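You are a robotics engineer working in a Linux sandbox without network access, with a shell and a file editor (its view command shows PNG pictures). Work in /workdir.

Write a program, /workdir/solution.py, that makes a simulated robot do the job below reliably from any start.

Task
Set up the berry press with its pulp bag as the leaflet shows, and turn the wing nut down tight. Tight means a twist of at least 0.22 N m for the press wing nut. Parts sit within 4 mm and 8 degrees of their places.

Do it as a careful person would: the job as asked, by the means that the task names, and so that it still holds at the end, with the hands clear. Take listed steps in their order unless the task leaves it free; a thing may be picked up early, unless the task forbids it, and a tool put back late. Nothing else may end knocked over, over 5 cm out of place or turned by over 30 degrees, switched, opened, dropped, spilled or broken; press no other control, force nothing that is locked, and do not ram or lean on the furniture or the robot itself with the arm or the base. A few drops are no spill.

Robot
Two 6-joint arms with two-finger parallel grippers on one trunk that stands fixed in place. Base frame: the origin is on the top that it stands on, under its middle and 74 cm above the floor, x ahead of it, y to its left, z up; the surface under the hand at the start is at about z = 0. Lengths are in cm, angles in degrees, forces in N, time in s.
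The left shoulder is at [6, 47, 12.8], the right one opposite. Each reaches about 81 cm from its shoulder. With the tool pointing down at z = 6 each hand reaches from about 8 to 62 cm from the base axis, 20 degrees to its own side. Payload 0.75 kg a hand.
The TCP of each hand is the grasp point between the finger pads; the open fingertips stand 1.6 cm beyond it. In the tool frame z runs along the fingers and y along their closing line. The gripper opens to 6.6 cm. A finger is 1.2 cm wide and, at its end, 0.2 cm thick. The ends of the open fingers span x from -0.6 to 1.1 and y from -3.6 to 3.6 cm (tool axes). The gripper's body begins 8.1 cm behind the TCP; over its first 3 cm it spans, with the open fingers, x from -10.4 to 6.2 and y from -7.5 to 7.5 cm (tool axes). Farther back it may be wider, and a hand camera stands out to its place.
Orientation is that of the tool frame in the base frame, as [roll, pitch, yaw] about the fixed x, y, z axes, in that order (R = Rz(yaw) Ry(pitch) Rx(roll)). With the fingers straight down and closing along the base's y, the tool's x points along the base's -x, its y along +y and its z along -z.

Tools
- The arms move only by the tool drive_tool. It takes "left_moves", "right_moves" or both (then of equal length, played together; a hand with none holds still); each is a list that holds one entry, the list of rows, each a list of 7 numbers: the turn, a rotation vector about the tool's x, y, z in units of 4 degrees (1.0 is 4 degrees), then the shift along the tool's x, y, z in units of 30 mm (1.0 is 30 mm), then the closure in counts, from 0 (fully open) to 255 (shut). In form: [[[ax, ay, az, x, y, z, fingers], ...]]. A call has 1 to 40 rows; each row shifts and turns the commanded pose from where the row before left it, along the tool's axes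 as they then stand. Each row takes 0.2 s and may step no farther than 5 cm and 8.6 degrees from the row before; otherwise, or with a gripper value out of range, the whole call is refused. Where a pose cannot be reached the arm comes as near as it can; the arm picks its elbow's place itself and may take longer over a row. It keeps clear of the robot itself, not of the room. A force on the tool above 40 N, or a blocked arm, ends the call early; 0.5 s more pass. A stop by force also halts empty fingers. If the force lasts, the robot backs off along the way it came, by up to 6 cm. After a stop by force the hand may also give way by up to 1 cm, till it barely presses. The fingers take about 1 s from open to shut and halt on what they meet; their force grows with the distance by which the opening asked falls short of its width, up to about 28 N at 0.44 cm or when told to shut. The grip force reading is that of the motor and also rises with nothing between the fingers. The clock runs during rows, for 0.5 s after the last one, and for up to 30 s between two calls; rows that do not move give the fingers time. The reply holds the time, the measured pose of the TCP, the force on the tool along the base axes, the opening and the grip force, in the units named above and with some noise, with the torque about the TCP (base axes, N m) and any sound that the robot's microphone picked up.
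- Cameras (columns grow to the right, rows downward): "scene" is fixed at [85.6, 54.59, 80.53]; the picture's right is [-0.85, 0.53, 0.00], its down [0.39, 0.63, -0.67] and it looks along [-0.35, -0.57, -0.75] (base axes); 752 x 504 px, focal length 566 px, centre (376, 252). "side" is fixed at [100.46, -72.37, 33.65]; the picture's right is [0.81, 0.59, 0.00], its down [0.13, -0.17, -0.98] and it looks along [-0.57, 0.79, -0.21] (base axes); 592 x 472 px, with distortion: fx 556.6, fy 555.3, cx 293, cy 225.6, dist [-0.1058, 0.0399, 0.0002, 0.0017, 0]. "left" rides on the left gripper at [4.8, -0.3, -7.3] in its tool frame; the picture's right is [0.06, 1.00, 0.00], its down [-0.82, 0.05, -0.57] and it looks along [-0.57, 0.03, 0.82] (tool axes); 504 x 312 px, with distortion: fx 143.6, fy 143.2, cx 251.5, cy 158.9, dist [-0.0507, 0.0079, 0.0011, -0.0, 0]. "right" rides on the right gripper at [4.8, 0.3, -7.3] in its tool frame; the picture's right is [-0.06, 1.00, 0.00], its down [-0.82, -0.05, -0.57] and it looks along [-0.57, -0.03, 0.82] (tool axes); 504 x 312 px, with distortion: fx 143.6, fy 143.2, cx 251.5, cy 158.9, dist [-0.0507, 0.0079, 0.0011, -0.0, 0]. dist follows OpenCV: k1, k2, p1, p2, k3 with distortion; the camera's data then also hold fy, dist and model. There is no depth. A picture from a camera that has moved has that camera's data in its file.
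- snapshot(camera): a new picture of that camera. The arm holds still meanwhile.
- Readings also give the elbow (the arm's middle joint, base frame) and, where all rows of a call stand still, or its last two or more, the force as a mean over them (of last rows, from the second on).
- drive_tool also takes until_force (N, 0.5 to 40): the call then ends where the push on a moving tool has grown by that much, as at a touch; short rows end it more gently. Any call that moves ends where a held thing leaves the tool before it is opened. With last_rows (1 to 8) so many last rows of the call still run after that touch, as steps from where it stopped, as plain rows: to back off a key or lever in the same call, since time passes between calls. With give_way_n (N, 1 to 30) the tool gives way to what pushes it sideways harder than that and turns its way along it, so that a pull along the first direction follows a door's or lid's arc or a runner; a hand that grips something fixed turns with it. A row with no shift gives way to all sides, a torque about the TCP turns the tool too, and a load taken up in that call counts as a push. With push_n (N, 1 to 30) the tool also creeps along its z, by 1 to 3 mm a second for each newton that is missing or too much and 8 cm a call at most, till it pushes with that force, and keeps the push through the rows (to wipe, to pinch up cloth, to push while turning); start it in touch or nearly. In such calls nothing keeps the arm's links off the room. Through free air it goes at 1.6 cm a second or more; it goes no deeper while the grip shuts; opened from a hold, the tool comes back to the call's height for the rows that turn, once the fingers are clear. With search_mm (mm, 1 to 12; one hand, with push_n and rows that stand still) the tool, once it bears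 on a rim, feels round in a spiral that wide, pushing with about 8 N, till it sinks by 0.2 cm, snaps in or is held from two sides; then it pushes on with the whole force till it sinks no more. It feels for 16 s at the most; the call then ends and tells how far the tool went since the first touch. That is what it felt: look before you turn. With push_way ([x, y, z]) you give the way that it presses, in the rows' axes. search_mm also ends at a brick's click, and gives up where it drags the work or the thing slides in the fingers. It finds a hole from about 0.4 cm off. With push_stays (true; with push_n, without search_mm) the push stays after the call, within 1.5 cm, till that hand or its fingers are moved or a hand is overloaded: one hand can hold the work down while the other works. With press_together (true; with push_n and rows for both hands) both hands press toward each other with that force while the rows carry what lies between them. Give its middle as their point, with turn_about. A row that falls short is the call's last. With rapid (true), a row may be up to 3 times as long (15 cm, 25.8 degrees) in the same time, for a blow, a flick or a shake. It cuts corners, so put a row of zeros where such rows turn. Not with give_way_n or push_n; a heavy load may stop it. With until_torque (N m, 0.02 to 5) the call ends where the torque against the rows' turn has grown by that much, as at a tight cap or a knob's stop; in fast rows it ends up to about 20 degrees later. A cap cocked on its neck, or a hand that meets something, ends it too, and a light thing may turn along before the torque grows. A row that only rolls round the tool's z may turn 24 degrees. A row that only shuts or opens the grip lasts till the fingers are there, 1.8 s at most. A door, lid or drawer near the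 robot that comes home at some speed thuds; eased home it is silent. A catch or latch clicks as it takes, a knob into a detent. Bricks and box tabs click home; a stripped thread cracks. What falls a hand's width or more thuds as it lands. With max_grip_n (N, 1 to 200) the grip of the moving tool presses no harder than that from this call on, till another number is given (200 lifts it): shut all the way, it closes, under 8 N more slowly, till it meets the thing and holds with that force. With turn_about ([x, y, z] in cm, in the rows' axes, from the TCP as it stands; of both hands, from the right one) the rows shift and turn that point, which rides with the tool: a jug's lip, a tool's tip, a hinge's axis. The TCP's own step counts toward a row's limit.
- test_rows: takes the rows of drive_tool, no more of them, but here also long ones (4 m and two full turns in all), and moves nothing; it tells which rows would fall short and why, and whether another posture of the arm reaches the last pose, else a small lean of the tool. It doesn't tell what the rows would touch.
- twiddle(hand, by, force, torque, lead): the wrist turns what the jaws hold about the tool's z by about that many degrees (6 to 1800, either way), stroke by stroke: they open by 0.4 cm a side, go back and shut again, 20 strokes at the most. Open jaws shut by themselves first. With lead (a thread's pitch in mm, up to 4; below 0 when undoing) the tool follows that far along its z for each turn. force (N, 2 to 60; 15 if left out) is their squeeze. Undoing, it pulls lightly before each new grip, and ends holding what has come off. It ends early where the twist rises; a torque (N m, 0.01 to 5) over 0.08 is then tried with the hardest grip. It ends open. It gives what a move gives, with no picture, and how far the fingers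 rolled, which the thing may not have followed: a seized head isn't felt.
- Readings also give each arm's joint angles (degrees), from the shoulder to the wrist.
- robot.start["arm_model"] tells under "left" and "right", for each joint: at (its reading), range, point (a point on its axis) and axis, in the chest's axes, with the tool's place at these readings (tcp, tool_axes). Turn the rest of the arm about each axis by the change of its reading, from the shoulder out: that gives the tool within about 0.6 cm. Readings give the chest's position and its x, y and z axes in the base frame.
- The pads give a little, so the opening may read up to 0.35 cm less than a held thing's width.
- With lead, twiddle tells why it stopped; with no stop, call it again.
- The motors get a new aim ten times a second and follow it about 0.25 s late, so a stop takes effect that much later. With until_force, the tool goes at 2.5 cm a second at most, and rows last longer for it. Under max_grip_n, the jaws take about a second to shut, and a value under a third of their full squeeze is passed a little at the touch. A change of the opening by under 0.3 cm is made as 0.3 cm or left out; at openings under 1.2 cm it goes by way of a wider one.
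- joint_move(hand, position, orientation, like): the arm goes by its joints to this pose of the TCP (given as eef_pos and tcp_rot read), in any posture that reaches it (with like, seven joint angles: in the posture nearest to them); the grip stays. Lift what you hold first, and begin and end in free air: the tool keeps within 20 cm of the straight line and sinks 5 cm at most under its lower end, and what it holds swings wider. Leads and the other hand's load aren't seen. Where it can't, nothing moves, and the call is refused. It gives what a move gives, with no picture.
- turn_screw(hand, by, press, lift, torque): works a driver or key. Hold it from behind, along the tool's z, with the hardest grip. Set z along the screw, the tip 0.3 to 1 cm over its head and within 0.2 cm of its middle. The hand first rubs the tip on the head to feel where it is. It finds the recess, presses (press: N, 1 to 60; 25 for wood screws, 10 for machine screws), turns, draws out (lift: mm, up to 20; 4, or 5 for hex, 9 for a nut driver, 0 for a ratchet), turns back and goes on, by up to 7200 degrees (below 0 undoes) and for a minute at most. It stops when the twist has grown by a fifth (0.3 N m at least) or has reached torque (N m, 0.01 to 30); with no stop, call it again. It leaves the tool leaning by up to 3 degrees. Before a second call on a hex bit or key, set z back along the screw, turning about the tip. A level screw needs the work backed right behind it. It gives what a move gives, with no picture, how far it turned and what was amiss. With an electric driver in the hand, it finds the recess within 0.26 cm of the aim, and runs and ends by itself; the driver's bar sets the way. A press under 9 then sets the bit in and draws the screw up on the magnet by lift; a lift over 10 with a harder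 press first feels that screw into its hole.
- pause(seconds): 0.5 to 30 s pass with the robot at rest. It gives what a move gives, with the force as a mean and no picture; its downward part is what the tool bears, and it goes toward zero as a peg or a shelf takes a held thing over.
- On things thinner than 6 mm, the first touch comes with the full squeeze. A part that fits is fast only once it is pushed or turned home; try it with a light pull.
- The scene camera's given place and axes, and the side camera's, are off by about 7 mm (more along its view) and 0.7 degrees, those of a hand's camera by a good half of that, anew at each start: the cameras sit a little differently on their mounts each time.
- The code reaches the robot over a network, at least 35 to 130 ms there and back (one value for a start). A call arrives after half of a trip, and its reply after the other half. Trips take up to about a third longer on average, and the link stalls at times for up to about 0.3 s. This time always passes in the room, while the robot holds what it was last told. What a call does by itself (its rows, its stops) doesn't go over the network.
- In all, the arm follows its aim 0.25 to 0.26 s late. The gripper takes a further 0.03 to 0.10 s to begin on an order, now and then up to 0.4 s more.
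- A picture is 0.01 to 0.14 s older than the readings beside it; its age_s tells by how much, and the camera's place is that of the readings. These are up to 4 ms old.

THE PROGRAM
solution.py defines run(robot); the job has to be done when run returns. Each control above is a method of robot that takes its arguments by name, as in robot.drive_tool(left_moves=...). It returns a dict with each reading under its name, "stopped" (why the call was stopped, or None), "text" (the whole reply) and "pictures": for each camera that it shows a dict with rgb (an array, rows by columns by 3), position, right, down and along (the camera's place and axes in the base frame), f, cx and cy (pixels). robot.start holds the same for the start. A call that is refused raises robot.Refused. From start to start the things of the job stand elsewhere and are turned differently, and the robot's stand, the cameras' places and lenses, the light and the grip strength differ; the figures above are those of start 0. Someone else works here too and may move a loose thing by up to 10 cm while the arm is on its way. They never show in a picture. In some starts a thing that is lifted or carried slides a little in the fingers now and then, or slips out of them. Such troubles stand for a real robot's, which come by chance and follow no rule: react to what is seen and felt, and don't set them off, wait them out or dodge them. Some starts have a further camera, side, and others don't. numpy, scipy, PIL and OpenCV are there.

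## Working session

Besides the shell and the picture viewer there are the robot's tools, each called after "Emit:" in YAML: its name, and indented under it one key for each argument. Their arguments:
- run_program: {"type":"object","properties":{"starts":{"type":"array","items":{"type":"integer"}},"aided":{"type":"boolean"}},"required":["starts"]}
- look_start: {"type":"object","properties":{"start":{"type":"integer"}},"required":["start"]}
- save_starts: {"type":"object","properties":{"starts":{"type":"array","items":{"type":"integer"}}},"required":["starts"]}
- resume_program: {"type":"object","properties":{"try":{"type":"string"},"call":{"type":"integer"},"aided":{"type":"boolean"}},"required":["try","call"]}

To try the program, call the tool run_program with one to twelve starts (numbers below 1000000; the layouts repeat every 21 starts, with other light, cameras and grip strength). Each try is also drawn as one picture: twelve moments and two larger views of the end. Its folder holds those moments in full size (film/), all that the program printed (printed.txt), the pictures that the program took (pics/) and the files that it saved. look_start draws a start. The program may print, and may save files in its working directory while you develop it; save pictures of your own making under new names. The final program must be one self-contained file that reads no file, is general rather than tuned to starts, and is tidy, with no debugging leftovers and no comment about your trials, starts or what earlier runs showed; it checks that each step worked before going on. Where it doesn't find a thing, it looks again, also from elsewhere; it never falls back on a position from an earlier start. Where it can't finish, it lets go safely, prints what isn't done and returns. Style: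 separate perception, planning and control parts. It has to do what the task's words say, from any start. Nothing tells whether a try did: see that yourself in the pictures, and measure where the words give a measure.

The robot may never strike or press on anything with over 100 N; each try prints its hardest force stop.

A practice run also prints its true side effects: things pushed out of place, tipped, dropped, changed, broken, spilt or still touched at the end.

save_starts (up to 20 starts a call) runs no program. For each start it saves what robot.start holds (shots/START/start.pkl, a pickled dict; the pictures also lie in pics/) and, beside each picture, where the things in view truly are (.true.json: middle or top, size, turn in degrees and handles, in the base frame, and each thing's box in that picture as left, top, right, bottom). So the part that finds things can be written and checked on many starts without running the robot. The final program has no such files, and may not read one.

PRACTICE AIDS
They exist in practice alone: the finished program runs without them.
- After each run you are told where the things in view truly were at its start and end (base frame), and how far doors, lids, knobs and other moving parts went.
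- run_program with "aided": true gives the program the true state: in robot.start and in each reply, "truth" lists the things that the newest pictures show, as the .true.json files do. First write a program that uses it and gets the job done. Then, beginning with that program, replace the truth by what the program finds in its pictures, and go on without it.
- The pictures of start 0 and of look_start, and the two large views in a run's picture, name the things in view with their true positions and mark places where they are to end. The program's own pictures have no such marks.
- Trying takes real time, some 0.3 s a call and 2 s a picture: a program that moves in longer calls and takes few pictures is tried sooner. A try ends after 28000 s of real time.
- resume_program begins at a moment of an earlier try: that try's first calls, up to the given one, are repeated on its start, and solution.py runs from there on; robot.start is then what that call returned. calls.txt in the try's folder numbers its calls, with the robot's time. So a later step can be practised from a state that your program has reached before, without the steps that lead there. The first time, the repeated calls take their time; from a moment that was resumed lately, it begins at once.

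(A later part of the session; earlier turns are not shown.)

```bash
cd /workdir && ls && wc -l src/*.py *.py && cat src/a0_geometry.py src/a1_kit.py
```

```text
build.py
dev.py
ed.py
ex5.py
ex6.py
ex7.py
exlib.py
logger.py
mont.py
old
pics
runs
shots
show.py
solution.py
src
start0
t1.py
t2.py
t3.py
t4.py
t5.py
t6.py
t7.py
tl.py
tmp
xlib.py
   273 src/a0_geometry.py
   103 src/a1_kit.py
    69 src/b0_belief.py
   228 src/b1_vision.py
   141 src/b2_search.py
   192 src/b3_world.py
   213 src/c0_planning.py
   104 src/d0_control.py
    91 src/e0_task.py
     6 build.py
    59 dev.py
    18 ed.py
    18 ex5.py
     6 ex6.py
    16 ex7.py
    19 exlib.py
    49 logger.py
    11 mont.py
    18 show.py
  1502 solution.py
    13 t1.py
     7 t2.py
    11 t3.py
    13 t4.py
    15 t5.py
    20 t6.py
    12 t7.py
    22 tl.py
    85 xlib.py
  3334 total
"""Assemble the berry press and tighten its wing nut.

Geometry    poses, the shapes of the kit, the arms' kinematics
Perception  one Kalman filter for arms, cameras and parts, fed by edges in the pictures
Planning    grips and routes that are in reach and keep clear of everything
Control     servoing of the soft joints, and the guarded moves built on it
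Task        the leaflet's steps, each one checked and repeated where needed
"""
import itertools
from collections import namedtuple
from functools import lru_cache, partial, reduce

import cv2
import numpy as np
from scipy.spatial.transform import Rotation

# =============================================================================
# Geometry: poses are 4 x 4 matrices, lengths are cm
# =============================================================================

UP = np.array([0.0, 0.0, 1.0])
DOWN = np.diag([-1.0, 1.0, -1.0])
SAME = np.eye(4)


def rot(axis, degrees):
    c, s = np.cos(np.radians(degrees)), np.sin(np.radians(degrees))
    if axis == "x":
        return np.array([[1, 0, 0], [0, c, -s], [0, s, c]])
    if axis == "y":
        return np.array([[c, 0, s], [0, 1, 0], [-s, 0, c]])
    return np.array([[c, -s, 0], [s, c, 0], [0, 0, 1]])


def pose(position=(0, 0, 0), axes=SAME[:3, :3]):
    T = np.eye(4)
    T[:3, :3], T[:3, 3] = axes, position
    return T


def turn(axis, degrees):
    return pose(axes=rot(axis, degrees))


def flat_pose(x, y, z, yaw=0.0):
    return pose((x, y, z), rot("z", yaw))


def inv(T):
    return pose(-T[:3, :3].T @ T[:3, 3], T[:3, :3].T)


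def apply(T, points):
    return np.asarray(points, float) @ T[:3, :3].T + T[:3, 3]


def shifted(T, shift):
    return pose(T[:3, 3] + shift, T[:3, :3])


def exp_rot(vector):
    return cv2.Rodrigues(np.asarray(vector, float))[0]


def log_rot(axes):
    return Rotation.from_matrix(axes).as_rotvec()


def moved(T, twist):
    """T shifted by twist[:3] and turned about its own origin by twist[3:] (outer axes, rad)."""
    return pose(T[:3, 3] + twist[:3], exp_rot(twist[3:]) @ T[:3, :3])


def twist_between(A, B):
    """The twist that takes pose A to pose B."""
    return np.r_[B[:3, 3] - A[:3, 3], log_rot(B[:3, :3] @ A[:3, :3].T)]


def gap_between(A, B):
    """How far two poses are apart: (cm, degrees)."""
    cosine = (np.sum(A[:3, :3] * B[:3, :3]) - 1) / 2
    return np.linalg.norm(B[:3, 3] - A[:3, 3]), np.degrees(np.arccos(np.clip(cosine, -1, 1)))


def line_between(A, B, step, angle=4.0):
    """Poses on the straight way from A (left out) to B."""
    twist, n = twist_between(A, B), int(np.max(np.divide(gap_between(A, B), (step, angle)))) + 1
    return [moved(A, twist * k / n) for k in range(1, n + 1)]


def swung(T, centre, degrees):
    """T turned about the upright axis through a point."""
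    return pose(centre, rot("z", degrees)) @ shifted(T, -np.asarray(centre))


def unit(vectors):
    vectors = np.asarray(vectors, float)
    return vectors / (np.linalg.norm(vectors, axis=-1, keepdims=True) + 1e-12)


def heading(vector):
    return np.degrees(np.arctan2(vector[1], vector[0]))


def yaw_of(T):
    return heading(T[:3, 0])


def tilt_of(T):
    return np.degrees(np.arccos(np.clip(T[2, 2], -1, 1)))


def wrap(degrees, period=360.0):
    return (degrees + period / 2) % period - period / 2


def lean_axes(towards, lean):
    """Tool axes with the fingers leaning by `lean` from straight down towards a heading."""
    return rot("z", towards) @ rot("y", -lean) @ DOWN


def triangulate(outline):
    """Ear clipping of a simple anticlockwise polygon."""
    def bend(a, b, c):
        return (b[0] - a[0]) * (c[1] - a[1]) - (b[1] - a[1]) * (c[0] - a[0])

    def is_ear(ear):
        a, b, c = (outline[i] for i in ear)
        return bend(a, b, c) > 1e-9 and not any(
            min(bend(a, b, outline[i]), bend(b, c, outline[i]), bend(c, a, outline[i])) > -1e-9
            for i in left if i not in ear)

    left, triangles = list(range(len(outline))), []
    while len(left) > 2:
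        triangles.append(next(filter(is_ear, ((left[k - 2], left[k - 1], left[k]) for k in range(len(left))))))
        left.remove(triangles[-1][1])
    return triangles


def outline_distance(outline, u, v):
    """Signed distance of flat points from a polygon."""
    corners = np.asarray(outline, float)
    su, sv = (np.roll(corners, -1, 0) - corners).T
    du, dv = u[:, None] - corners[:, 0], v[:, None] - corners[:, 1]
    along = np.clip((du * su + dv * sv) / (su * su + sv * sv), 0, 1)
    crossings = (((dv < 0) != (dv < sv)) & ((su * dv > sv * du) == (sv > 0))).sum(1)
    return np.sqrt(((du - along * su) ** 2 + (dv - along * sv) ** 2).min(1)) * (1 - 2 * (crossings % 2))


Solid = namedtuple("Solid", "points faces stuff distance")


def prism(outline, low, high, stuff, place=SAME):
    """An anticlockwise outline in xy, raised from z = low to z = high."""
    def distance(points):
        x, y, z = apply(inv(place), points).T
        side, end = outline_distance(outline, x, y), np.maximum(low - z, z - high)
        return np.hypot(np.maximum(side, 0), np.maximum(end, 0)) + np.minimum(np.maximum(side, end), 0)

    n, caps = len(outline), triangulate(outline)
    faces = [t[::-1] for t in caps] + [tuple(i + n for i in t) for t in caps]
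    for i in range(n):
        j = (i + 1) % n
        faces += [(i, j, j + n), (i, j + n, i + n)]
    return Solid(apply(place, [(x, y, z) for z in (low, high) for x, y in outline]), np.array(faces), stuff, distance)


def box(x0, x1, y0, y1, z0, z1, stuff):
    return prism([(x0, y0), (x1, y0), (x1, y1), (x0, y1)], z0, z1, stuff)


def upright_prism(outline, y0, y1, stuff):
    """An anticlockwise outline in xz, reaching from y = y0 to y = y1."""
    return prism(outline, -y1, -y0, stuff, turn("x", 90))


def turned(profile, stuff, sides=24, place=SAME):
    """A solid of revolution about z from a closed anticlockwise (radius, z) profile."""
    def distance(points):
        x, y, z = apply(inv(place), points).T
        return outline_distance(profile, np.hypot(x, y), z)

    angles = np.arange(sides) * 2 * np.pi / sides
    grow = 1 + (np.pi / sides) ** 2 / 3
    corners = [(grow * r * np.cos(a), grow * r * np.sin(a), z) for r, z in profile for a in angles]
    faces = []
    for i, k in itertools.product(range(len(profile)), range(sides)):
        j = (i + 1) % len(profile)
        a, b, c, d = (row * sides + (col % sides if profile[row][0] else 0)
                      for row, col in ((i, k), (i, k + 1), (j, k + 1), (j, k)))
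        faces += [t for t in ((a, b, c), (a, c, d)) if len(set(t)) == 3]
    return Solid(apply(place, corners), np.array(faces), stuff, distance)


def tube(inner, outer, low, high, stuff, sides=24, place=SAME):
    return turned([(inner, low), (outer, low), (outer, high), (inner, high)], stuff, sides, place)


class Mesh:
    """Solids as triangles, with the edges that a picture can show and points spread over the skin."""

    def __init__(self, *solids, smooth=False):
        self.solids = solids
        starts = np.cumsum([0] + [len(s.points) for s in solids])
        self.points = np.vstack([s.points for s in solids])
        self.faces = np.vstack([s.faces + k for s, k in zip(solids, starts)])
        self.stuff = np.concatenate([[s.stuff] * len(s.faces) for s in solids])
        a, b, c = self.points[self.faces].transpose(1, 0, 2)
        spans = np.cross(b - a, c - a)
        self.normals = unit(spans)
        self.offsets = (self.normals * a).sum(1)
        face_of = {(t[k - 1], t[k]): i for i, t in enumerate(self.faces.tolist()) for k in range(3)}
        edges = np.array([(i, j, f, face_of[j, i]) for (i, j), f in face_of.items() if i < j and (j, i) in face_of])
        bend = (self.normals[edges[:, 2]] * self.normals[edges[:, 3]]).sum(1)
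        self.edges = edges[bend < 0.9999]
        self.sharp = bend[bend < 0.9999] < (-1 if smooth else 0.78)
        self.centre = (self.points.min(0) + self.points.max(0)) / 2
        self.half = self.points.max(0) - self.centre
        self.radius = np.linalg.norm(self.points - self.centre, axis=1).max()
        area = np.cumsum(np.linalg.norm(spans, axis=1))
        self.skin_faces = np.searchsorted(area, (np.arange(300) + 0.5) / 300 * area[-1])
        shares = np.random.default_rng(0).dirichlet([1, 1, 1], 300)
        self.skin = (self.points[self.faces[self.skin_faces]] * shares[:, :, None]).sum(1)

    def distance(self, points):
        """Signed distance of points in the mesh's axes; a lower bound for those over 2.5 cm away."""
        result = np.linalg.norm(np.maximum(np.abs(points - self.centre) - self.half, 0), axis=1)
        near = result < 2.5
        if near.any():
            result[near] = np.min([solid.distance(points[near]) for solid in self.solids], 0)
        return result


class Linkage:
    """An arm's kinematics. Joints in degrees: waist, shoulder, elbow, forearm roll, wrist, hand roll."""

    UPPER, FOREARM, HAND = np.array([6.0, 0.0, 30.0]), 30.0, 20.0
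    TOOL = pose((HAND, 0, 0), rot("y", 90))
    LOW = np.array([-170, -70, 20, -168, 12, -168])
    HIGH = np.array([170, 66, 165, 168, 122, 168])

    def __init__(self, shoulder):
        self.shoulder = np.asarray(shoulder, float)

    def links(self, q):
        return [pose(self.shoulder, rot("z", q[0])), turn("y", q[1]), pose(self.UPPER, rot("y", q[2] - 90)),
                pose((self.FOREARM, 0, 0), rot("x", q[3])), turn("y", q[4]), turn("x", q[5]) @ self.TOOL]

    def forward(self, q):
        return reduce(np.matmul, self.links(q))

    def inverse(self, T):
        """Joints for a tool pose or an array of them; beyond reach the arm comes out stretched."""
        x, y, z = np.moveaxis(T[..., :3, 3] - self.HAND * T[..., :3, 2] - self.shoulder, -1, 0)
        upper, crank = np.linalg.norm(self.UPPER), np.arctan2(self.UPPER[0], self.UPPER[2])
        cosine = (x * x + y * y + z * z - upper ** 2 - self.FOREARM ** 2) / (2 * upper * self.FOREARM)
        bend, waist = np.arccos(np.clip(cosine, -1, 1)), np.arctan2(y, x)
        rise = np.arctan2(z, np.hypot(x, y)) + np.arctan2(np.sin(bend), upper / self.FOREARM + np.cos(bend))
        cw, sw, cp, sp = np.cos(waist), np.sin(waist), np.cos(bend - rise), np.sin(bend - rise)
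        forearm = np.stack([cw * cp, sw * cp, -sp, -sw, cw, 0 * cw, cw * sp, sw * sp, cp], -1)
        M = forearm.reshape(x.shape + (3, 3)) @ T[..., :3, :3] @ self.TOOL[:3, :3].T
        return np.degrees(np.stack([waist, np.pi / 2 - crank - rise, bend + crank,
                                    np.arctan2(M[..., 1, 0], -M[..., 2, 0]), np.arccos(np.clip(M[..., 0, 0], -1, 1)),
                                    np.arctan2(M[..., 0, 1], M[..., 0, 2])], -1))

    def allows(self, q, margin=0.0):
        return ((q >= self.LOW + margin) & (q <= self.HIGH - margin)).all(-1)

    def strain(self, q):
        """A cost for postures: it grows towards the joints' ends and is infinite close to them."""
        room = np.minimum(q - self.LOW, self.HIGH - q)
        cost = (np.maximum(1 - room / [20, 20, 35, 80, 25, 40], 0) ** 2).sum(-1) + np.abs(q[..., 3]) / 400
        return np.where((room > [2, 3, 8, 6, 3, 6]).all(-1), cost, np.inf)


# =============================================================================
# Geometry: the shapes of the kit and of the hands
# =============================================================================

RED, PINK, WHITE, BLACK, BRASS, BROWN, PINE, STEEL, MAT, PAPER, TABLE = range(11)

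BOARD_TOP = 0.9
PAN_FLOOR, ROD_TOP, ROD_RADIUS = 2.8, 16.8, 0.56
WIDEST = 6.6


def base_mesh():
    pan = turned([(0, 2.35), (7.88, 2.35), (7.88, 4.0), (7.43, 4.0), (7.43, PAN_FLOOR), (0, PAN_FLOOR)], RED, 48)
    return Mesh(pan, tube(0, ROD_RADIUS, PAN_FLOOR, 7.3, RED, 16), tube(0, ROD_RADIUS, 7.3, ROD_TOP, STEEL, 16))


def grate_mesh():
    return Mesh(turned([(0.66, 0), (5.25, 0), (5.25, 0.53), (1.2, 0.53), (1.2, 2.55), (0.66, 2.55)], WHITE, 36))


def bag_mesh():
    upper = [(4.93, 3.3), (4.7, 3.75), (4.1, 4.0), (2.1, 4.0), (1.58, 3.75), (1.42, 3.2)]
    return Mesh(turned(upper + [(r, 4 - z) for r, z in upper[::-1]], PINK, 28), smooth=True)


def drum_mesh():
    return Mesh(tube(5.42, 6.14, 0, 6.98, PINE, 40), *(tube(6.14, 6.24, z, z + 0.9, STEEL, 40) for z in (0.75, 5.35)))


def plate_mesh():
    def arc(radius, n):
        edge = np.arcsin(0.06 / radius)
        return [(radius * np.cos(t), radius * np.sin(t)) for t in np.linspace(edge, np.pi - edge, n)]

    half = [(3.69, 0.98), (3.69, 3.17), (3.12, 3.17), (3.12, 2.58), (1.07, 2.58), (1.07, 3.17)]
    batten = upright_prism(half + [(-x, z) for x, z in half[::-1]], 1.8, 3.39, PINE)
    return Mesh(prism(arc(5.2, 19) + arc(0.75, 7)[::-1], 0, 0.98, BROWN), batten)


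def block_mesh():
    return Mesh(box(-0.88, 0.88, -4.49, 4.49, 0, 1.98, BROWN))


def yoke_mesh():
    return Mesh(box(-3.79, 3.79, -1.79, 1.79, 0, 1.25, BLACK), tube(0.68, 1.28, 1.25, 2.45, BLACK))


def ring_mesh():
    return Mesh(tube(0.68, 1.58, 0, 1.0, BRASS))


def nut_mesh():
    wing = [(1.1, 0.3), (2.85, 0.3), (3.27, 0.72), (3.27, 2.55), (2.65, 2.78), (1.1, 1.85)]
    return Mesh(tube(0.65, 1.28, 0, 1.98, RED), upright_prism(wing, -0.38, 0.38, RED),
                upright_prism([(-x, z) for x, z in wing[::-1]], -0.38, 0.38, RED))


def board_mesh():
    return Mesh(box(-34, 34, -26.5, 26.5, -BOARD_TOP, 0, PINE), box(-33.45, 33.45, -25.95, 25.95, -0.5, 0.01, MAT))


def leaflet_mesh():
    sheet = [(-9.6, 0), (-9.5, 0), (5.4, 26.55), (5.3, 26.55)]
    return Mesh(prism(sheet, -21.05, 21.05, PAPER, turn("z", 90) @ turn("x", 90)))


# period: the turn about z after which a part looks the same (0: it is round).
# rests: the ways it can lie on the table, upright first.
Kind = namedtuple("Kind", "name mesh period rests")
SIDEWAYS, OVERTURNED = turn("x", 90), turn("x", 180)
BOARD = Kind("board", board_mesh(), 180, [SAME])
LEAFLET = Kind("leaflet", leaflet_mesh(), 360, [SAME])
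BASE = Kind("base", base_mesh(), 0, [SAME])
GRATE = Kind("grate", grate_mesh(), 0, [SAME])
BAG = Kind("bag", bag_mesh(), 0, [SAME])
DRUM = Kind("drum", drum_mesh(), 0, [SAME])
PLATE = Kind("plate", plate_mesh(), 360, [SAME])
BLOCK = Kind("block", block_mesh(), 180, [SAME])
YOKE = Kind("yoke", yoke_mesh(), 180, [SAME, SIDEWAYS])
RING = Kind("ring", ring_mesh(), 0, [SAME, SIDEWAYS])
NUT = Kind("nut", nut_mesh(), 180, [SAME, SIDEWAYS, turn("y", 15) @ SIDEWAYS, turn("y", -15) @ SIDEWAYS])

FINGER_TIP = np.array([(-0.21, -0.02, 1.6), (0.81, -0.02, 1.6), (0.81, 0.01, 1.6), (-0.21, 0.01, 1.6)])
FINGER_ROOT = np.array([(-2.79, 0.69, -5.5), (1.83, 0.7, -4.3), (1.83, 3.08, -4.3), (-2.79, 3.38, -5.5)])


def finger_meshes(side):
    """A finger's wedge and its knuckle in the tool's axes, the tip's inner face at y = 0."""
    wedge = Solid(np.vstack([FINGER_TIP, FINGER_ROOT]), box(0, 1, 0, 1, 0, 1, BLACK).faces[:, ::-1], BLACK, None)
    knuckle = [tube(0, 1.1, 0.55, 2.7, BLACK, 12, pose((1.65, 0, -4.75), rot("x", -90))),
               box(-2.6, 1.9, 0.55, 3.0, -8.1, -4.3, BLACK)]
    return [Mesh(*(s._replace(points=s.points * [1, side, 1], faces=s.faces[:, ::side]) for s in solids), smooth=True)
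            for solids in ([wedge], knuckle)]


FINGERS = {side: finger_meshes(side) for side in (1, -1)}
PALM = Mesh(box(-3.1, 3.1, -7.5, 7.5, -10.2, -8.1, BLACK), box(-10.6, -3.8, -2.3, 2.3, -14, -9.3, BLACK),
            box(-3.8, 2.3, -2.5, 2.5, -22, -10.2, BLACK))
LENS = Mesh(box(3, 6.2, -1.2, 1.2, -9.5, -7.3, BLACK))
FOREARM = Mesh(box(-3, 30, -2.7, 2.7, -2.7, 2.7, BLACK))
UPPER_ARM = Mesh(box(-3, 3, -3.5, 3.5, -3, 33, BLACK))
```

```bash
cd /workdir && cat src/c0_planning.py
```

```text
# =============================================================================
# Planning: clearance and routes
# =============================================================================

PINCH = np.array([0.3, 0.0, 1.15])
BACK_OFF = 4.5
HAND_BOX = Mesh(box(-3, 6.2, -6.5, 6.5, -9.5, 1.6, BLACK))


@lru_cache(None)
def cloud(mesh, spacing):
    """Points all over a mesh, its corners first."""
    points = [mesh.points]
    for corners in mesh.points[mesh.faces]:
        n = int(2 * np.linalg.norm(corners - np.roll(corners, 1, 0), axis=1).max() / spacing) + 1
        points.append(np.array([(i, j, n - i - j) for i in range(n + 1) for j in range(n + 1 - i)]) @ corners / n)
    points = np.vstack(points)
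    return points[np.unique(np.round(points / spacing), axis=0, return_index=True)[1]]


@lru_cache(None)
def hand_cloud(width):
    """Points on the hand in the tool's axes, and the room that each needs: the farther from the pinch, the more."""
    points = [cloud(PALM, 1.4), cloud(LENS, 1.0)]
    for side, (wedge, knuckle) in FINGERS.items():
        points.append(np.vstack([cloud(wedge, 0.45), cloud(knuckle, 0.9)]) + (0, side * (width / 2 + 0.1), 0))
    points = np.vstack(points)
    return points, 0.08 + 0.06 * (1.6 - points[:, 2])


def backed_off(T, distance=BACK_OFF):
    return T @ pose((0, 0, -distance))


class Room:
    """What is in the way of one arm just now."""

    def __init__(self, world, hand, without=None):
        self.hand, self.board = hand, world.board.T
        self.obstacles = [(thing.mesh, inv(thing.T), 1.0 * (thing is world.leaflet)) for thing in world.things
                          if thing.known and thing.holder is not hand and thing not in (without, world.board)]
        for other in world.hands.values():
            if other is not hand:
                self.obstacles += [(body.mesh, inv(body.T), 1.5) for body in other.bodies()[:3]]
                self.obstacles.append((HAND_BOX, inv(other.tool()), 1.0))
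        self.load = [apply(thing.place.T, cloud(thing.mesh, 0.9)) for thing in world.things
                     if thing.holder is hand and thing is not without]

    def gaps(self, points):
        """The distance of each point from the nearest thing."""
        return np.min([mesh.distance(apply(T, points)) - margin for mesh, T, margin in self.obstacles], 0)

    def clearance(self, T, width):
        """The room to spare with the tool at T: from things, and from the table."""
        points, needs = hand_cloud(round(width, 1))
        elbow = reduce(np.matmul, self.hand.linkage.links(self.hand.linkage.inverse(T))[:3])
        points = np.vstack([apply(T, np.vstack([points] + self.load)), apply(elbow, cloud(FOREARM, 3.0))])
        needs = np.r_[needs, np.full(sum(map(len, self.load)), 0.3), np.full(len(cloud(FOREARM, 3.0)), 1.5)]
        heights = points[:, 2] - BOARD_TOP * (past_edge(self.board, points)[0] < needs)
        return (self.gaps(points) - needs).min(), (heights - needs).min()

    def route(self, start, end, width):
        """Joint angles to pass through on a clear way between two postures, or None."""
        linkage = self.hand.linkage
        ends = [linkage.forward(q) for q in (start, end)]
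        tight = [min(self.clearance(self.hand.tool(q), width)) for q in (start, end)]

        @lru_cache(None)
        def spare(q):
            """The room at a posture; near a cramped end, as little as there is counts as plenty."""
            room, T = min(self.clearance(self.hand.tool(q), width)), linkage.forward(q)
            excused = any(room > least - 0.15 + 0.1 * gap_between(T, E)[0] for least, E in zip(tight, ends))
            return np.inf if excused else room

        def clear_of(T, back, height):
            T = backed_off(T, back)
            return linkage.inverse(shifted(T, max(height - T[2, 3], 0) * UP))

        exits = [[clear_of(T, back, height) for T, back in zip(ends, backs)]
                 for backs in ((0, 0), (4, 0), (0, 4), (4, 4)) for height in (9, 15, 21, 26, 31)]
        detours = [[]] + exits + [[first, ready_posture(self.hand), last] for first, last in exits]
        offsets = np.random.default_rng(0).normal((0, -12, 0, 0, 0, 0), 15, (3 * len(exits), 6))
        detours += [[first, (first + last) / 2 + offset, last] for (first, last), offset in zip(3 * exits, offsets)]
        for margin, vias in itertools.product((1.5, 0.6, 0.0), detours):
            stops = [start] + [q for q in vias if linkage.allows(q)] + [end]
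            probes = [tuple(q) for a, b in zip(stops, stops[1:]) for q in joint_line(a, b, 1.2)]
            if all(spare(q) > margin for first in (3, 1, 2, 0) for q in probes[first::4]):
                return stops
        return None


def joint_line(a, b, step, eased=False):
    """Postures from a (left out) to b, between which the hand moves by about `step` cm."""
    shares = np.linspace(0, 1, int(np.linalg.norm((b - a) * (1, 1, 0.7, 0.4, 0.4, 0.35)) / step) + 2 + 2 * eased)[1:]
    return a + np.outer(0.5 - 0.5 * np.cos(np.pi * shares) if eased else shares, b - a)


def ready_posture(hand):
    """High over the hand's own end of the board, clear of the other arm and looking down on the parts."""
    side = np.sign(hand.linkage.shoulder[1])
    return hand.linkage.inverse(pose((42, 33 * side, 27), lean_axes(-35 * side, 15)))


# =============================================================================
# Planning: grips, and where to take a part up and put it down
# =============================================================================

# tool: the tool's pose in the part's axes. width: what the fingers close on. opening: how far they open for it.
Grip = namedtuple("Grip", "tool width opening cost")
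Transfer = namedtuple("Transfer", "hand grip source target")


def pinches(point, across, width, cost=0.0, gaps=(0.9, 0.45), frame=SAME):
    """Grips from all round a point, with the fingers closing along a heading."""
    return [Grip(pose(point) @ frame @ pose(axes=lean_axes(across + side, lean)) @ pose(-PINCH), width,
                 width + 2 * gap, cost + 0.5 * (gaps[0] - gap) + 0.15 * (lean < 0) + (lean / 130) ** 2)
            for side in (-90, 90) for lean in range(-180, 180, 9) for gap in gaps]


def wall_pinches(point, width):
    """Grips on a ring's wall, leaning away from its middle so that the hand keeps clear of the spindle."""
    return [Grip(pose(point, lean_axes(180, lean) @ rot("z", roll)) @ pose(-PINCH), width, width + 0.9, 0.0)
            for roll in (-90, 90) for lean in (32,)]


@lru_cache(None)
def grips_of(name):
    """The grips that a part offers."""
    return {
        "grate": lambda: pinches((0, 0, 1.6), 90, 2.4),
        "bag": lambda: wall_pinches((3.3, 0, 2.5), 4.35),
        "drum": lambda: pinches((5.78, 0, 5.9), 0, 0.75, gaps=(0.9,)),
        "plate": lambda: [grip for x, z in ((-2, 2), (-0.6, 2.3), (0.6, 2.3), (2, 2))
                          for grip in pinches((x, 2.6, z), 90, 1.6, 0.1 * abs(x))],
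        "block": lambda: [grip for y in (-3, -2, -1, 1, 2, 3) for grip in pinches((0, y, 1.4), 0, 1.78, 0.1 * abs(y))],
        "yoke": lambda: [grip for across in range(0, 180, 30) for grip in pinches((0, 0, 2.05), across, 2.56, 0.3)]
                        + pinches((0, 0, 0.85), 90, 3.58),
        "ring": lambda: pinches((0, 0, 0.8), 90, 3.16),
        "nut": lambda: pinches((0, 0, 1.1), 90, 2.56),
    }[name]()


def alike(kind, T):
    """The poses in which a part looks the same as at T."""
    return [T @ turn("z", yaw) for yaw in range(0, 360, kind.period or 12)]


def cheapest(bounds, cost_of):
    """The least of the pairs (cost, result) that cost_of gives for each index, given lower bounds of the costs."""
    best = (np.inf, None)
    for k in np.argsort(bounds):
        if bounds[k] >= best[0]:
            break
        best = min(best, cost_of(k), key=lambda pair: pair[0])
    return best


class Station:
    """Poses of a part at which one hand may take it up or put it down, and what each grip costs there."""

    def __init__(self, room, grips, poses, rise):
        self.room, self.grips, self.poses, self.rise = room, grips, np.array(poses), rise
        self.tools = self.poses[None] @ np.array([grip.tool for grip in grips])[:, None]
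        downward, linkage = self.tools[..., 2, 2] < -0.25, room.hand.linkage
        tools = self.tools[downward]
        self.bounds = np.full(downward.shape, np.inf)
        self.bounds[downward] = np.max([linkage.strain(linkage.inverse(T))
                                        for T in (tools, backed_off(tools), pose(rise * UP) @ tools)], 0)
        self.cost = lru_cache(None)(self.cost)

    def cost(self, g, k):
        grip, T, least = self.grips[g], self.tools[g, k], np.inf
        probes = [(backed_off(T, share * BACK_OFF), grip.opening) for share in (0, 0.3, 1)]
        for probe in probes + [(shifted(T, share * self.rise * UP), grip.width) for share in (0.5, 1)]:
            things, table = self.room.clearance(*probe)
            if min(things, table) < 0:
                return np.inf, None
            least = min(least, things)
        return self.bounds[g, k] + 1.2 * max(0.8 - least, 0), self.poses[k]

    def best(self, g):
        return cheapest(self.bounds[g], lambda k: self.cost(g, k))


def join(source, target):
    """The cheapest way from one station to another in a single grip: (cost, transfer)."""
    def cost_of(g):
        put, end = target.best(g)
        take, begin = source.best(g) if put < np.inf else (np.inf, None)
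        return take + put + grips[g].cost, Transfer(source.room.hand, grips[g], begin, end)

    grips = source.grips
    return cheapest(source.bounds.min(1) + target.bounds.min(1) + [grip.cost for grip in grips], cost_of)


def rise_from(world, thing, T):
    """How far a part at T has to go straight up to be free."""
    x, y, z = apply(inv(world.base.T), T[:3, 3])
    if np.hypot(x, y) > BASE.mesh.half[0]:
        return 3.5
    return 4.5 if thing.kind in (PLATE, BLOCK) else ROD_TOP - z + 1.5


def plan_transfer(world, thing, seat):
    """The best way to bring a part to its seat, or None."""
    options = []
    for hand in world.hands.values():
        room, grips = Room(world, hand, thing), grips_of(thing.kind.name)
        source, target = (Station(room, grips, alike(thing.kind, T), rise_from(world, thing, T)) for T in (thing.T, seat))
        options.append(join(source, target))
    return min(options, key=lambda option: option[0])
```

```bash
cd /workdir && cat src/d0_control.py src/e0_task.py exlib.py ex6.py logger.py build.py
```

```text
# =============================================================================
# Control: servoing an arm whose joints sag and stick
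# =============================================================================

class Setback(Exception):
    """A step went wrong in a way that a new look and another try may mend."""


def sag(q):
    """How far the arm's own weight turns each joint (degrees)."""
    s, c = np.sin(np.radians(q)), np.cos(np.radians(q))
    level, steep = np.sin(np.radians(q[1] + q[2])), -np.cos(np.radians(q[1] + q[2]))
    hand = level * c[4] - steep * s[4] * c[3]
    return np.array([0, 0.17 * c[1] + 0.85 * s[1] + 0.45 * level + 0.2 * hand, 0.75 * level + 0.2 * hand,
                     -0.5 * level * s[4] * s[3], 0.5 * (level * c[4] * c[3] - steep * s[4]), 0])


class Arm:
    """Each joint is aimed beyond where it is wanted, by a learned lead for either way of turning."""

    FRICTION = np.array([0.22, 0.72, 0.48, 0.2, 0.15, 0.36])

    def __init__(self, robot, world, side):
        self.robot, self.world, self.side, self.hand = robot, world, side, world.hands[side]
        self.leads, self.ways = np.outer((-1, 1), self.FRICTION), np.zeros(6)
        self.wanted, self.aim, self.closure, self.unloaded = self.hand.q, None, 0, None

    def aim_for(self, q):
        self.ways = np.clip(self.ways + 7 * (q - self.wanted), -1, 1)
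        self.wanted = q
        lead = self.leads.mean(0) + self.ways * (self.leads[1] - self.leads[0]) / 2
        return self.hand.linkage.forward(q - sag(q) + lead)

    def synchronise(self):
        """Set the robot's commanded pose, from which all rows count, to where the arm is."""
        self.wanted, self.ways = self.hand.q, np.zeros(6)
        aim = self.aim_for(self.wanted)
        self.world.take(self.robot.joint_move(
            hand=self.side, position=aim[:3, 3].tolist(), like=self.hand.angles,
            orientation=Rotation.from_matrix(aim[:3, :3]).as_euler("xyz", degrees=True).tolist()))
        self.aim = aim

    def drive(self, path, **options):
        """Pass through wanted joint angles, a row for each."""
        if self.aim is None:
            self.synchronise()
        rows = []
        for q in path:
            for aim in line_between(self.aim, self.aim_for(q), 4.8, 8.4):
                step = twist_between(SAME, inv(self.aim) @ aim)
                rows.append(np.r_[np.degrees(step[3:]) / 4, step[:3] / 3, self.closure].round(6).tolist())
                self.aim = aim
        for first in range(0, len(rows), 40):
            reply = self.robot.drive_tool(**{self.side + "_moves": [rows[first:first + 40]]}, **options)
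            self.world.take(reply)
            if reply["stopped"]:
                self.aim = None
                raise Setback(f"the {self.side} arm stopped: {reply['stopped']}")

    def learn(self, q, gain=0.35):
        """Correct the leads by how far the joints have ended from q, and turn them towards it."""
        error = self.hand.q - q
        self.leads -= gain * error * (0.65 + np.outer((-0.35, 0.35), self.ways))
        half = np.clip((self.leads[1] - self.leads[0]) / 2, 0.5 * self.FRICTION, 1.4 * self.FRICTION)
        self.leads = np.clip(self.leads.mean(0), -1.5, 1.5) + np.outer((-1, 1), half)
        self.wanted = self.wanted + error

    def travel(self, q):
        """Go to a posture by a clear route."""
        stops = Room(self.world, self.hand).route(self.hand.q, q, self.hand.width)
        if stops is None:
            raise Setback(f"the {self.side} arm has no clear route")
        legs = [(a, b) for a, b in zip(stops, stops[1:]) if not np.allclose(a, b)]
        self.drive([q for leg in legs for q in joint_line(*leg, 2.2, eased=True)])

    def glide(self, T, step=0.6):
        """Take the tool straight to a true pose."""
        self.drive([self.hand.joints_for(P) for P in line_between(self.hand.tool(self.wanted), T, step)])

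    def settle(self, T, point=PINCH, tolerance=0.08):
        """In free air, correct the tool until a point of it is where it would be with the tool at T."""
        for _ in range(10):
            if np.linalg.norm((apply(self.hand.tool(), point) - apply(T, point)) * (1, 1, 0.6)) < tolerance:
                break
            self.learn(self.wanted)
            self.glide(T)
            tolerance *= 1.07

    def relax(self):
        """Stop pressing on whatever the hand touches."""
        self.wanted, self.ways = self.hand.q, np.zeros(6)
        self.drive([self.wanted])

    def open(self, width):
        if self.closure == 255:
            self.leads = self.unloaded
        self.closure = round(255 * max(1 - width / WIDEST, 0))
        self.drive([self.wanted])

    def close(self, force):
        self.closure, self.unloaded = 255, self.leads.copy()
        self.drive([self.wanted] * 2, max_grip_n=force)


# =============================================================================
# Task: the leaflet's steps
# =============================================================================

SEATS = [(GRATE, flat_pose(0, 0, 2.8)), (BAG, flat_pose(0, 0, 3.33)), (DRUM, flat_pose(0, 0, 2.8)),
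         (PLATE, flat_pose(0, 0, 7.33)), (PLATE, flat_pose(0, 0, 7.33, 180)),
         (BLOCK, flat_pose(-2.1, 0, 9.9)), (BLOCK, flat_pose(2.1, 0, 9.9)),
         (YOKE, flat_pose(0, 0, 11.9)), (RING, flat_pose(0, 0, 14.35)), (NUT, flat_pose(0, 0, 15.35))]


class Job:
    def __init__(self, robot):
        self.world = World(robot)
        self.arms = {hand: Arm(robot, self.world, side) for side, hand in self.world.hands.items()}

    def calibrate(self):
        world = self.world
        for arm in self.arms.values():
            hand = arm.hand
            arm.drive(joint_line(hand.q, ready_posture(hand), 2.2, eased=True))
            world.find_fingers(hand, world.view(arm.side))
            for width in (1.5, 4.0, WIDEST):
                arm.open(width)
                world.match([world.view(arm.side)], [hand], MEDIUM)

    def look(self, arm, blurs=FINE):
        return self.world.look(arm.side, *self.world.stands, blurs=blurs)

    def pick(self, thing, transfer):
        world, arm, grip = self.world, self.arms[transfer.hand], transfer.grip
        hand, tool = arm.hand, inv(thing.T) @ transfer.source @ grip.tool
        arm.open(grip.opening)
        arm.travel(hand.joints_for(backed_off(thing.T @ tool)))
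        self.look(arm, MEDIUM)
        arm.glide(backed_off(thing.T @ tool, 2.0))
        arm.settle(backed_off(thing.T @ tool, 2.0), tolerance=0.15)
        world.look(arm.side)
        arm.glide(thing.T @ tool, 0.4)
        arm.settle(thing.T @ tool, tolerance=0.1)
        arm.close(FORCE.get(thing.kind.name, 200))
        world.put(thing, inv(hand.tool()) @ thing.T, spread(0.2, 3), hand)
        world.look(arm.side, blurs=MEDIUM)
        arm.glide(shifted(hand.tool(), rise_from(world, thing, transfer.source) * UP))
        world.belief.loosen(thing.place, spread(0.2, 4))
        self.look(arm, COARSE)

    def tool_for(self, thing, seat, planned):
        T = seat @ inv(thing.place.T)
        spin = np.degrees(twist_between(T, planned)[5])
        return swung(T, seat[:3, 3], spin - wrap(spin, thing.kind.period) if thing.kind.period else spin)

    def place(self, thing, transfer, seat):
        world, arm, grip = self.world, self.arms[transfer.hand], transfer.grip
        hand, planned = arm.hand, transfer.target @ grip.tool
        rise = rise_from(world, thing, transfer.target)

        def goal(height):
            return shifted(self.tool_for(thing, self.press() @ seat, planned), height * UP)

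        def height():
            return thing.T[2, 3] - (self.press() @ seat)[2, 3]

        arm.travel(hand.joints_for(goal(rise)))
        world.belief.loosen(thing.place, spread(0.1, 2))
        self.look(arm, MEDIUM)
        arm.settle(goal(rise - 0.7), thing.place.T[:3, 3], 0.1)
        self.look(arm)
        arm.settle(goal(rise - 1.1), thing.place.T[:3, 3], 0.05)
        want, stuck = rise - 1.1, 0
        while stuck < 12:
            want = max(want - (0.25 if height() > rise - 2.3 or height() < 0.9 else 0.7), height() - 0.7)
            before = height()
            if height() > rise - 2 or thing.kind in (BAG, DRUM, PLATE, BLOCK):
                arm.learn(hand.joints_for(goal(height())))
            arm.glide(goal(want), 0.4)
            stuck = stuck + 1 if before - height() < 0.05 else 0
            if stuck >= 2 and height() < 0.3:
                break
        world.belief.loosen(thing.place, spread(0.2, 3))
        self.look(arm, MEDIUM)
        arm.relax()
        arm.open(grip.opening)
        world.put(thing, inv(world.base.T) @ thing.T, spread(0.2, 2), world.base)
        world.belief.loosen(world.base.place, spread((0.3, 0.3, 0)))
        arm.glide(backed_off(hand.tool()))
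        self.look(arm, MEDIUM)

    def press(self):
        return flat_pose(*self.world.base.T[:3, 3], yaw_of(self.world.board.T))
NAMES={'berry press base':'base','drain grate':'grate','berry pulp bag':'bag','slatted press drum':'drum','half-round press plate':'plate','press block':'block','press yoke':'yoke','thrust ring':'ring','press wing nut':'nut','leaflet':'leaflet','project board':'board'}
def true_survey(job,robot):
    w=job.world; v=w.view('scene'); truth=robot.truth; used=set()
    for t in w.things:
        for k,u in enumerate(truth):
            if NAMES[u['name']]==t.kind.name and k not in used:
                used.add(k); R=rot('z',u['yaw']); T=pose(np.array(u['centre'])-R@t.mesh.centre,R)
                if t is w.board: T[2,3]=.9; w.put(t,T,spread((2,2,0),(0,0,2)))
                elif t is w.leaflet: w.put(t,w.board.T@pose((0,16.4,0)),spread((1,1,0),(0,0,2)))
                elif T[2,3]>3: w.put(t,T,spread(.3,2))
                else: w.put_on_table(t,at_rest(t.mesh,T,w.board.T),1.5,8)
                break
    w.look(*w.stands,blurs=COARSE); w.look('left',blurs=COARSE); w.look('right',blurs=COARSE)
def do(job,thing,seat):
    w=job.world; c,tr=plan_transfer(w,thing,job.press()@seat)
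    if tr is None: print('no plan',thing.kind.name); return False
    T=tr.target@tr.grip.tool; print(thing.kind.name,tr.hand.side,f'cost {c:.1f} {(180-tilt_of(T))*(1 if T[2,0]<.01 else -1):.0f}/{heading(T[:3,2]):.0f}')
    job.pick(thing,tr); job.place(thing,tr,seat); print('  at',apply(inv(job.press()@seat),thing.T[:3,3]),round(tilt_of(thing.T),1))
    job.arms[tr.hand].travel(ready_posture(tr.hand)); return True
FORCE={'bag':12}
def run(robot):
    job=Job(robot); job.calibrate(); true_survey(job,robot); w=job.world; done=[]
    for kind,seat in SEATS[:9]:
        t=min([t for t in w.all(kind) if t not in done],key=lambda t:plan_transfer(w,t,job.press()@seat)[0]); done.append(t)
        if not do(job,t,seat): break


class Logged:
    """Development only: records every call and reply."""
    def __init__(s,robot):
        s._r=robot; s.start=robot.start; s.Refused=robot.Refused; s._log=[]; s.n=-1; s.truth=[]; s._add('start',{},robot.start)
    def _add(s,name,k,r):
        d={a:b for a,b in r.items() if a not in('pictures','text')}; s.n+=1; d['n']=s.n
        if r.get('stopped') or 'sound' in str(r.get('text')) or 'hear' in str(r.get('text')): d['text']=r['text']
        if r.get('truth'): s.truth=r['truth']
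        if name not in('snapshot','start'): d.pop('truth',None)
        d['pictures']={c:{a:(b if a!='rgb' else cv2.imencode('.jpg',b,[cv2.IMWRITE_JPEG_QUALITY,90,cv2.IMWRITE_JPEG_SAMPLING_FACTOR,cv2.IMWRITE_JPEG_SAMPLING_FACTOR_444])[1]) for a,b in p.items()} for c,p in r.get('pictures',{}).items()}
        s._log.append((name,k,d))
    def note(s,tag,**k): s._log.append(('note',tag,dict(k,n=s.n)))
    def __getattr__(s,name):
        def call(**k):
            r=getattr(s._r,name)(**k); s._add(name,k,r); return r
        return call
    def save(s):
        import pickle
        pickle.dump(s._log,open('log.pkl','wb'))
_run=run; _print=print; LOG=[None]
def print(*a):
    t=' '.join(str(x) for x in a); _print(f'[{LOG[0].n}]',t); LOG[0].note('print',text=t)
def say(*a): LOG[0].note('print',text=' '.join(str(x) for x in a))
def _hook(cls,name,after=None,before=None):
    f=getattr(cls,name)
    def g(self,*a,**k):
        if before: before(self,*a,**k)
        r=f(self,*a,**k)
        if after: after(self,r,*a,**k)
        return r
    setattr(cls,name,g)
def _view(w,v,camera): v.n=LOG[0].n; v.camera=camera
def _update(w,m,views,*a,**k):
    LOG[0].note('look',views=[(v.n,v.camera,v.T) for v in views],things=[(t.T,t.known,getattr(t.holder,'side',None),m.get(t)) for t in w.things],hands={s:(h.tool(),h.width) for s,h in w.hands.items()})
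def _drive(a,r,*x,**k):
    LOG[0].note('drive',side=a.side,want=a.hand.tool(a.wanted),tool=a.hand.tool(),leads=a.leads.copy(),held=[t.T for t in a.world.things if t.holder is a.hand])
_hook(World,'view',_view); _hook(World,'update',_update); _hook(Arm,'drive',_drive)
for _n in [n for n in vars(Job) if n in ('pick','place','survey','recover','screw','restage','release','lower','tighten')]:
    _hook(Job,_n,before=lambda s,*a,_n=_n,**k: say(_n,*[x.kind.name for x in a if isinstance(x,Thing)]))
def run(robot):
    np.set_printoptions(precision=2,suppress=True,linewidth=190,legacy='1.25')
    LOG[0]=robot=Logged(robot)
    try: _run(robot)
    except Exception as e:
        import traceback
        print('CRASH',repr(e)[:300],[f'{f.name}:{f.lineno}' for f in traceback.extract_tb(e.__traceback__) if f.name!='g'][-5:])
    finally: robot.save()
import sys,glob
s=''.join(open(f).read() for f in sorted(glob.glob('src/*.py')))
if 'final' not in sys.argv:
    for f in sys.argv[1:]: s+='\n\n'+open(f).read()
    s+=open('logger.py').read()
compile(s,'solution.py','exec'); open('solution.py','w').write(s)
```

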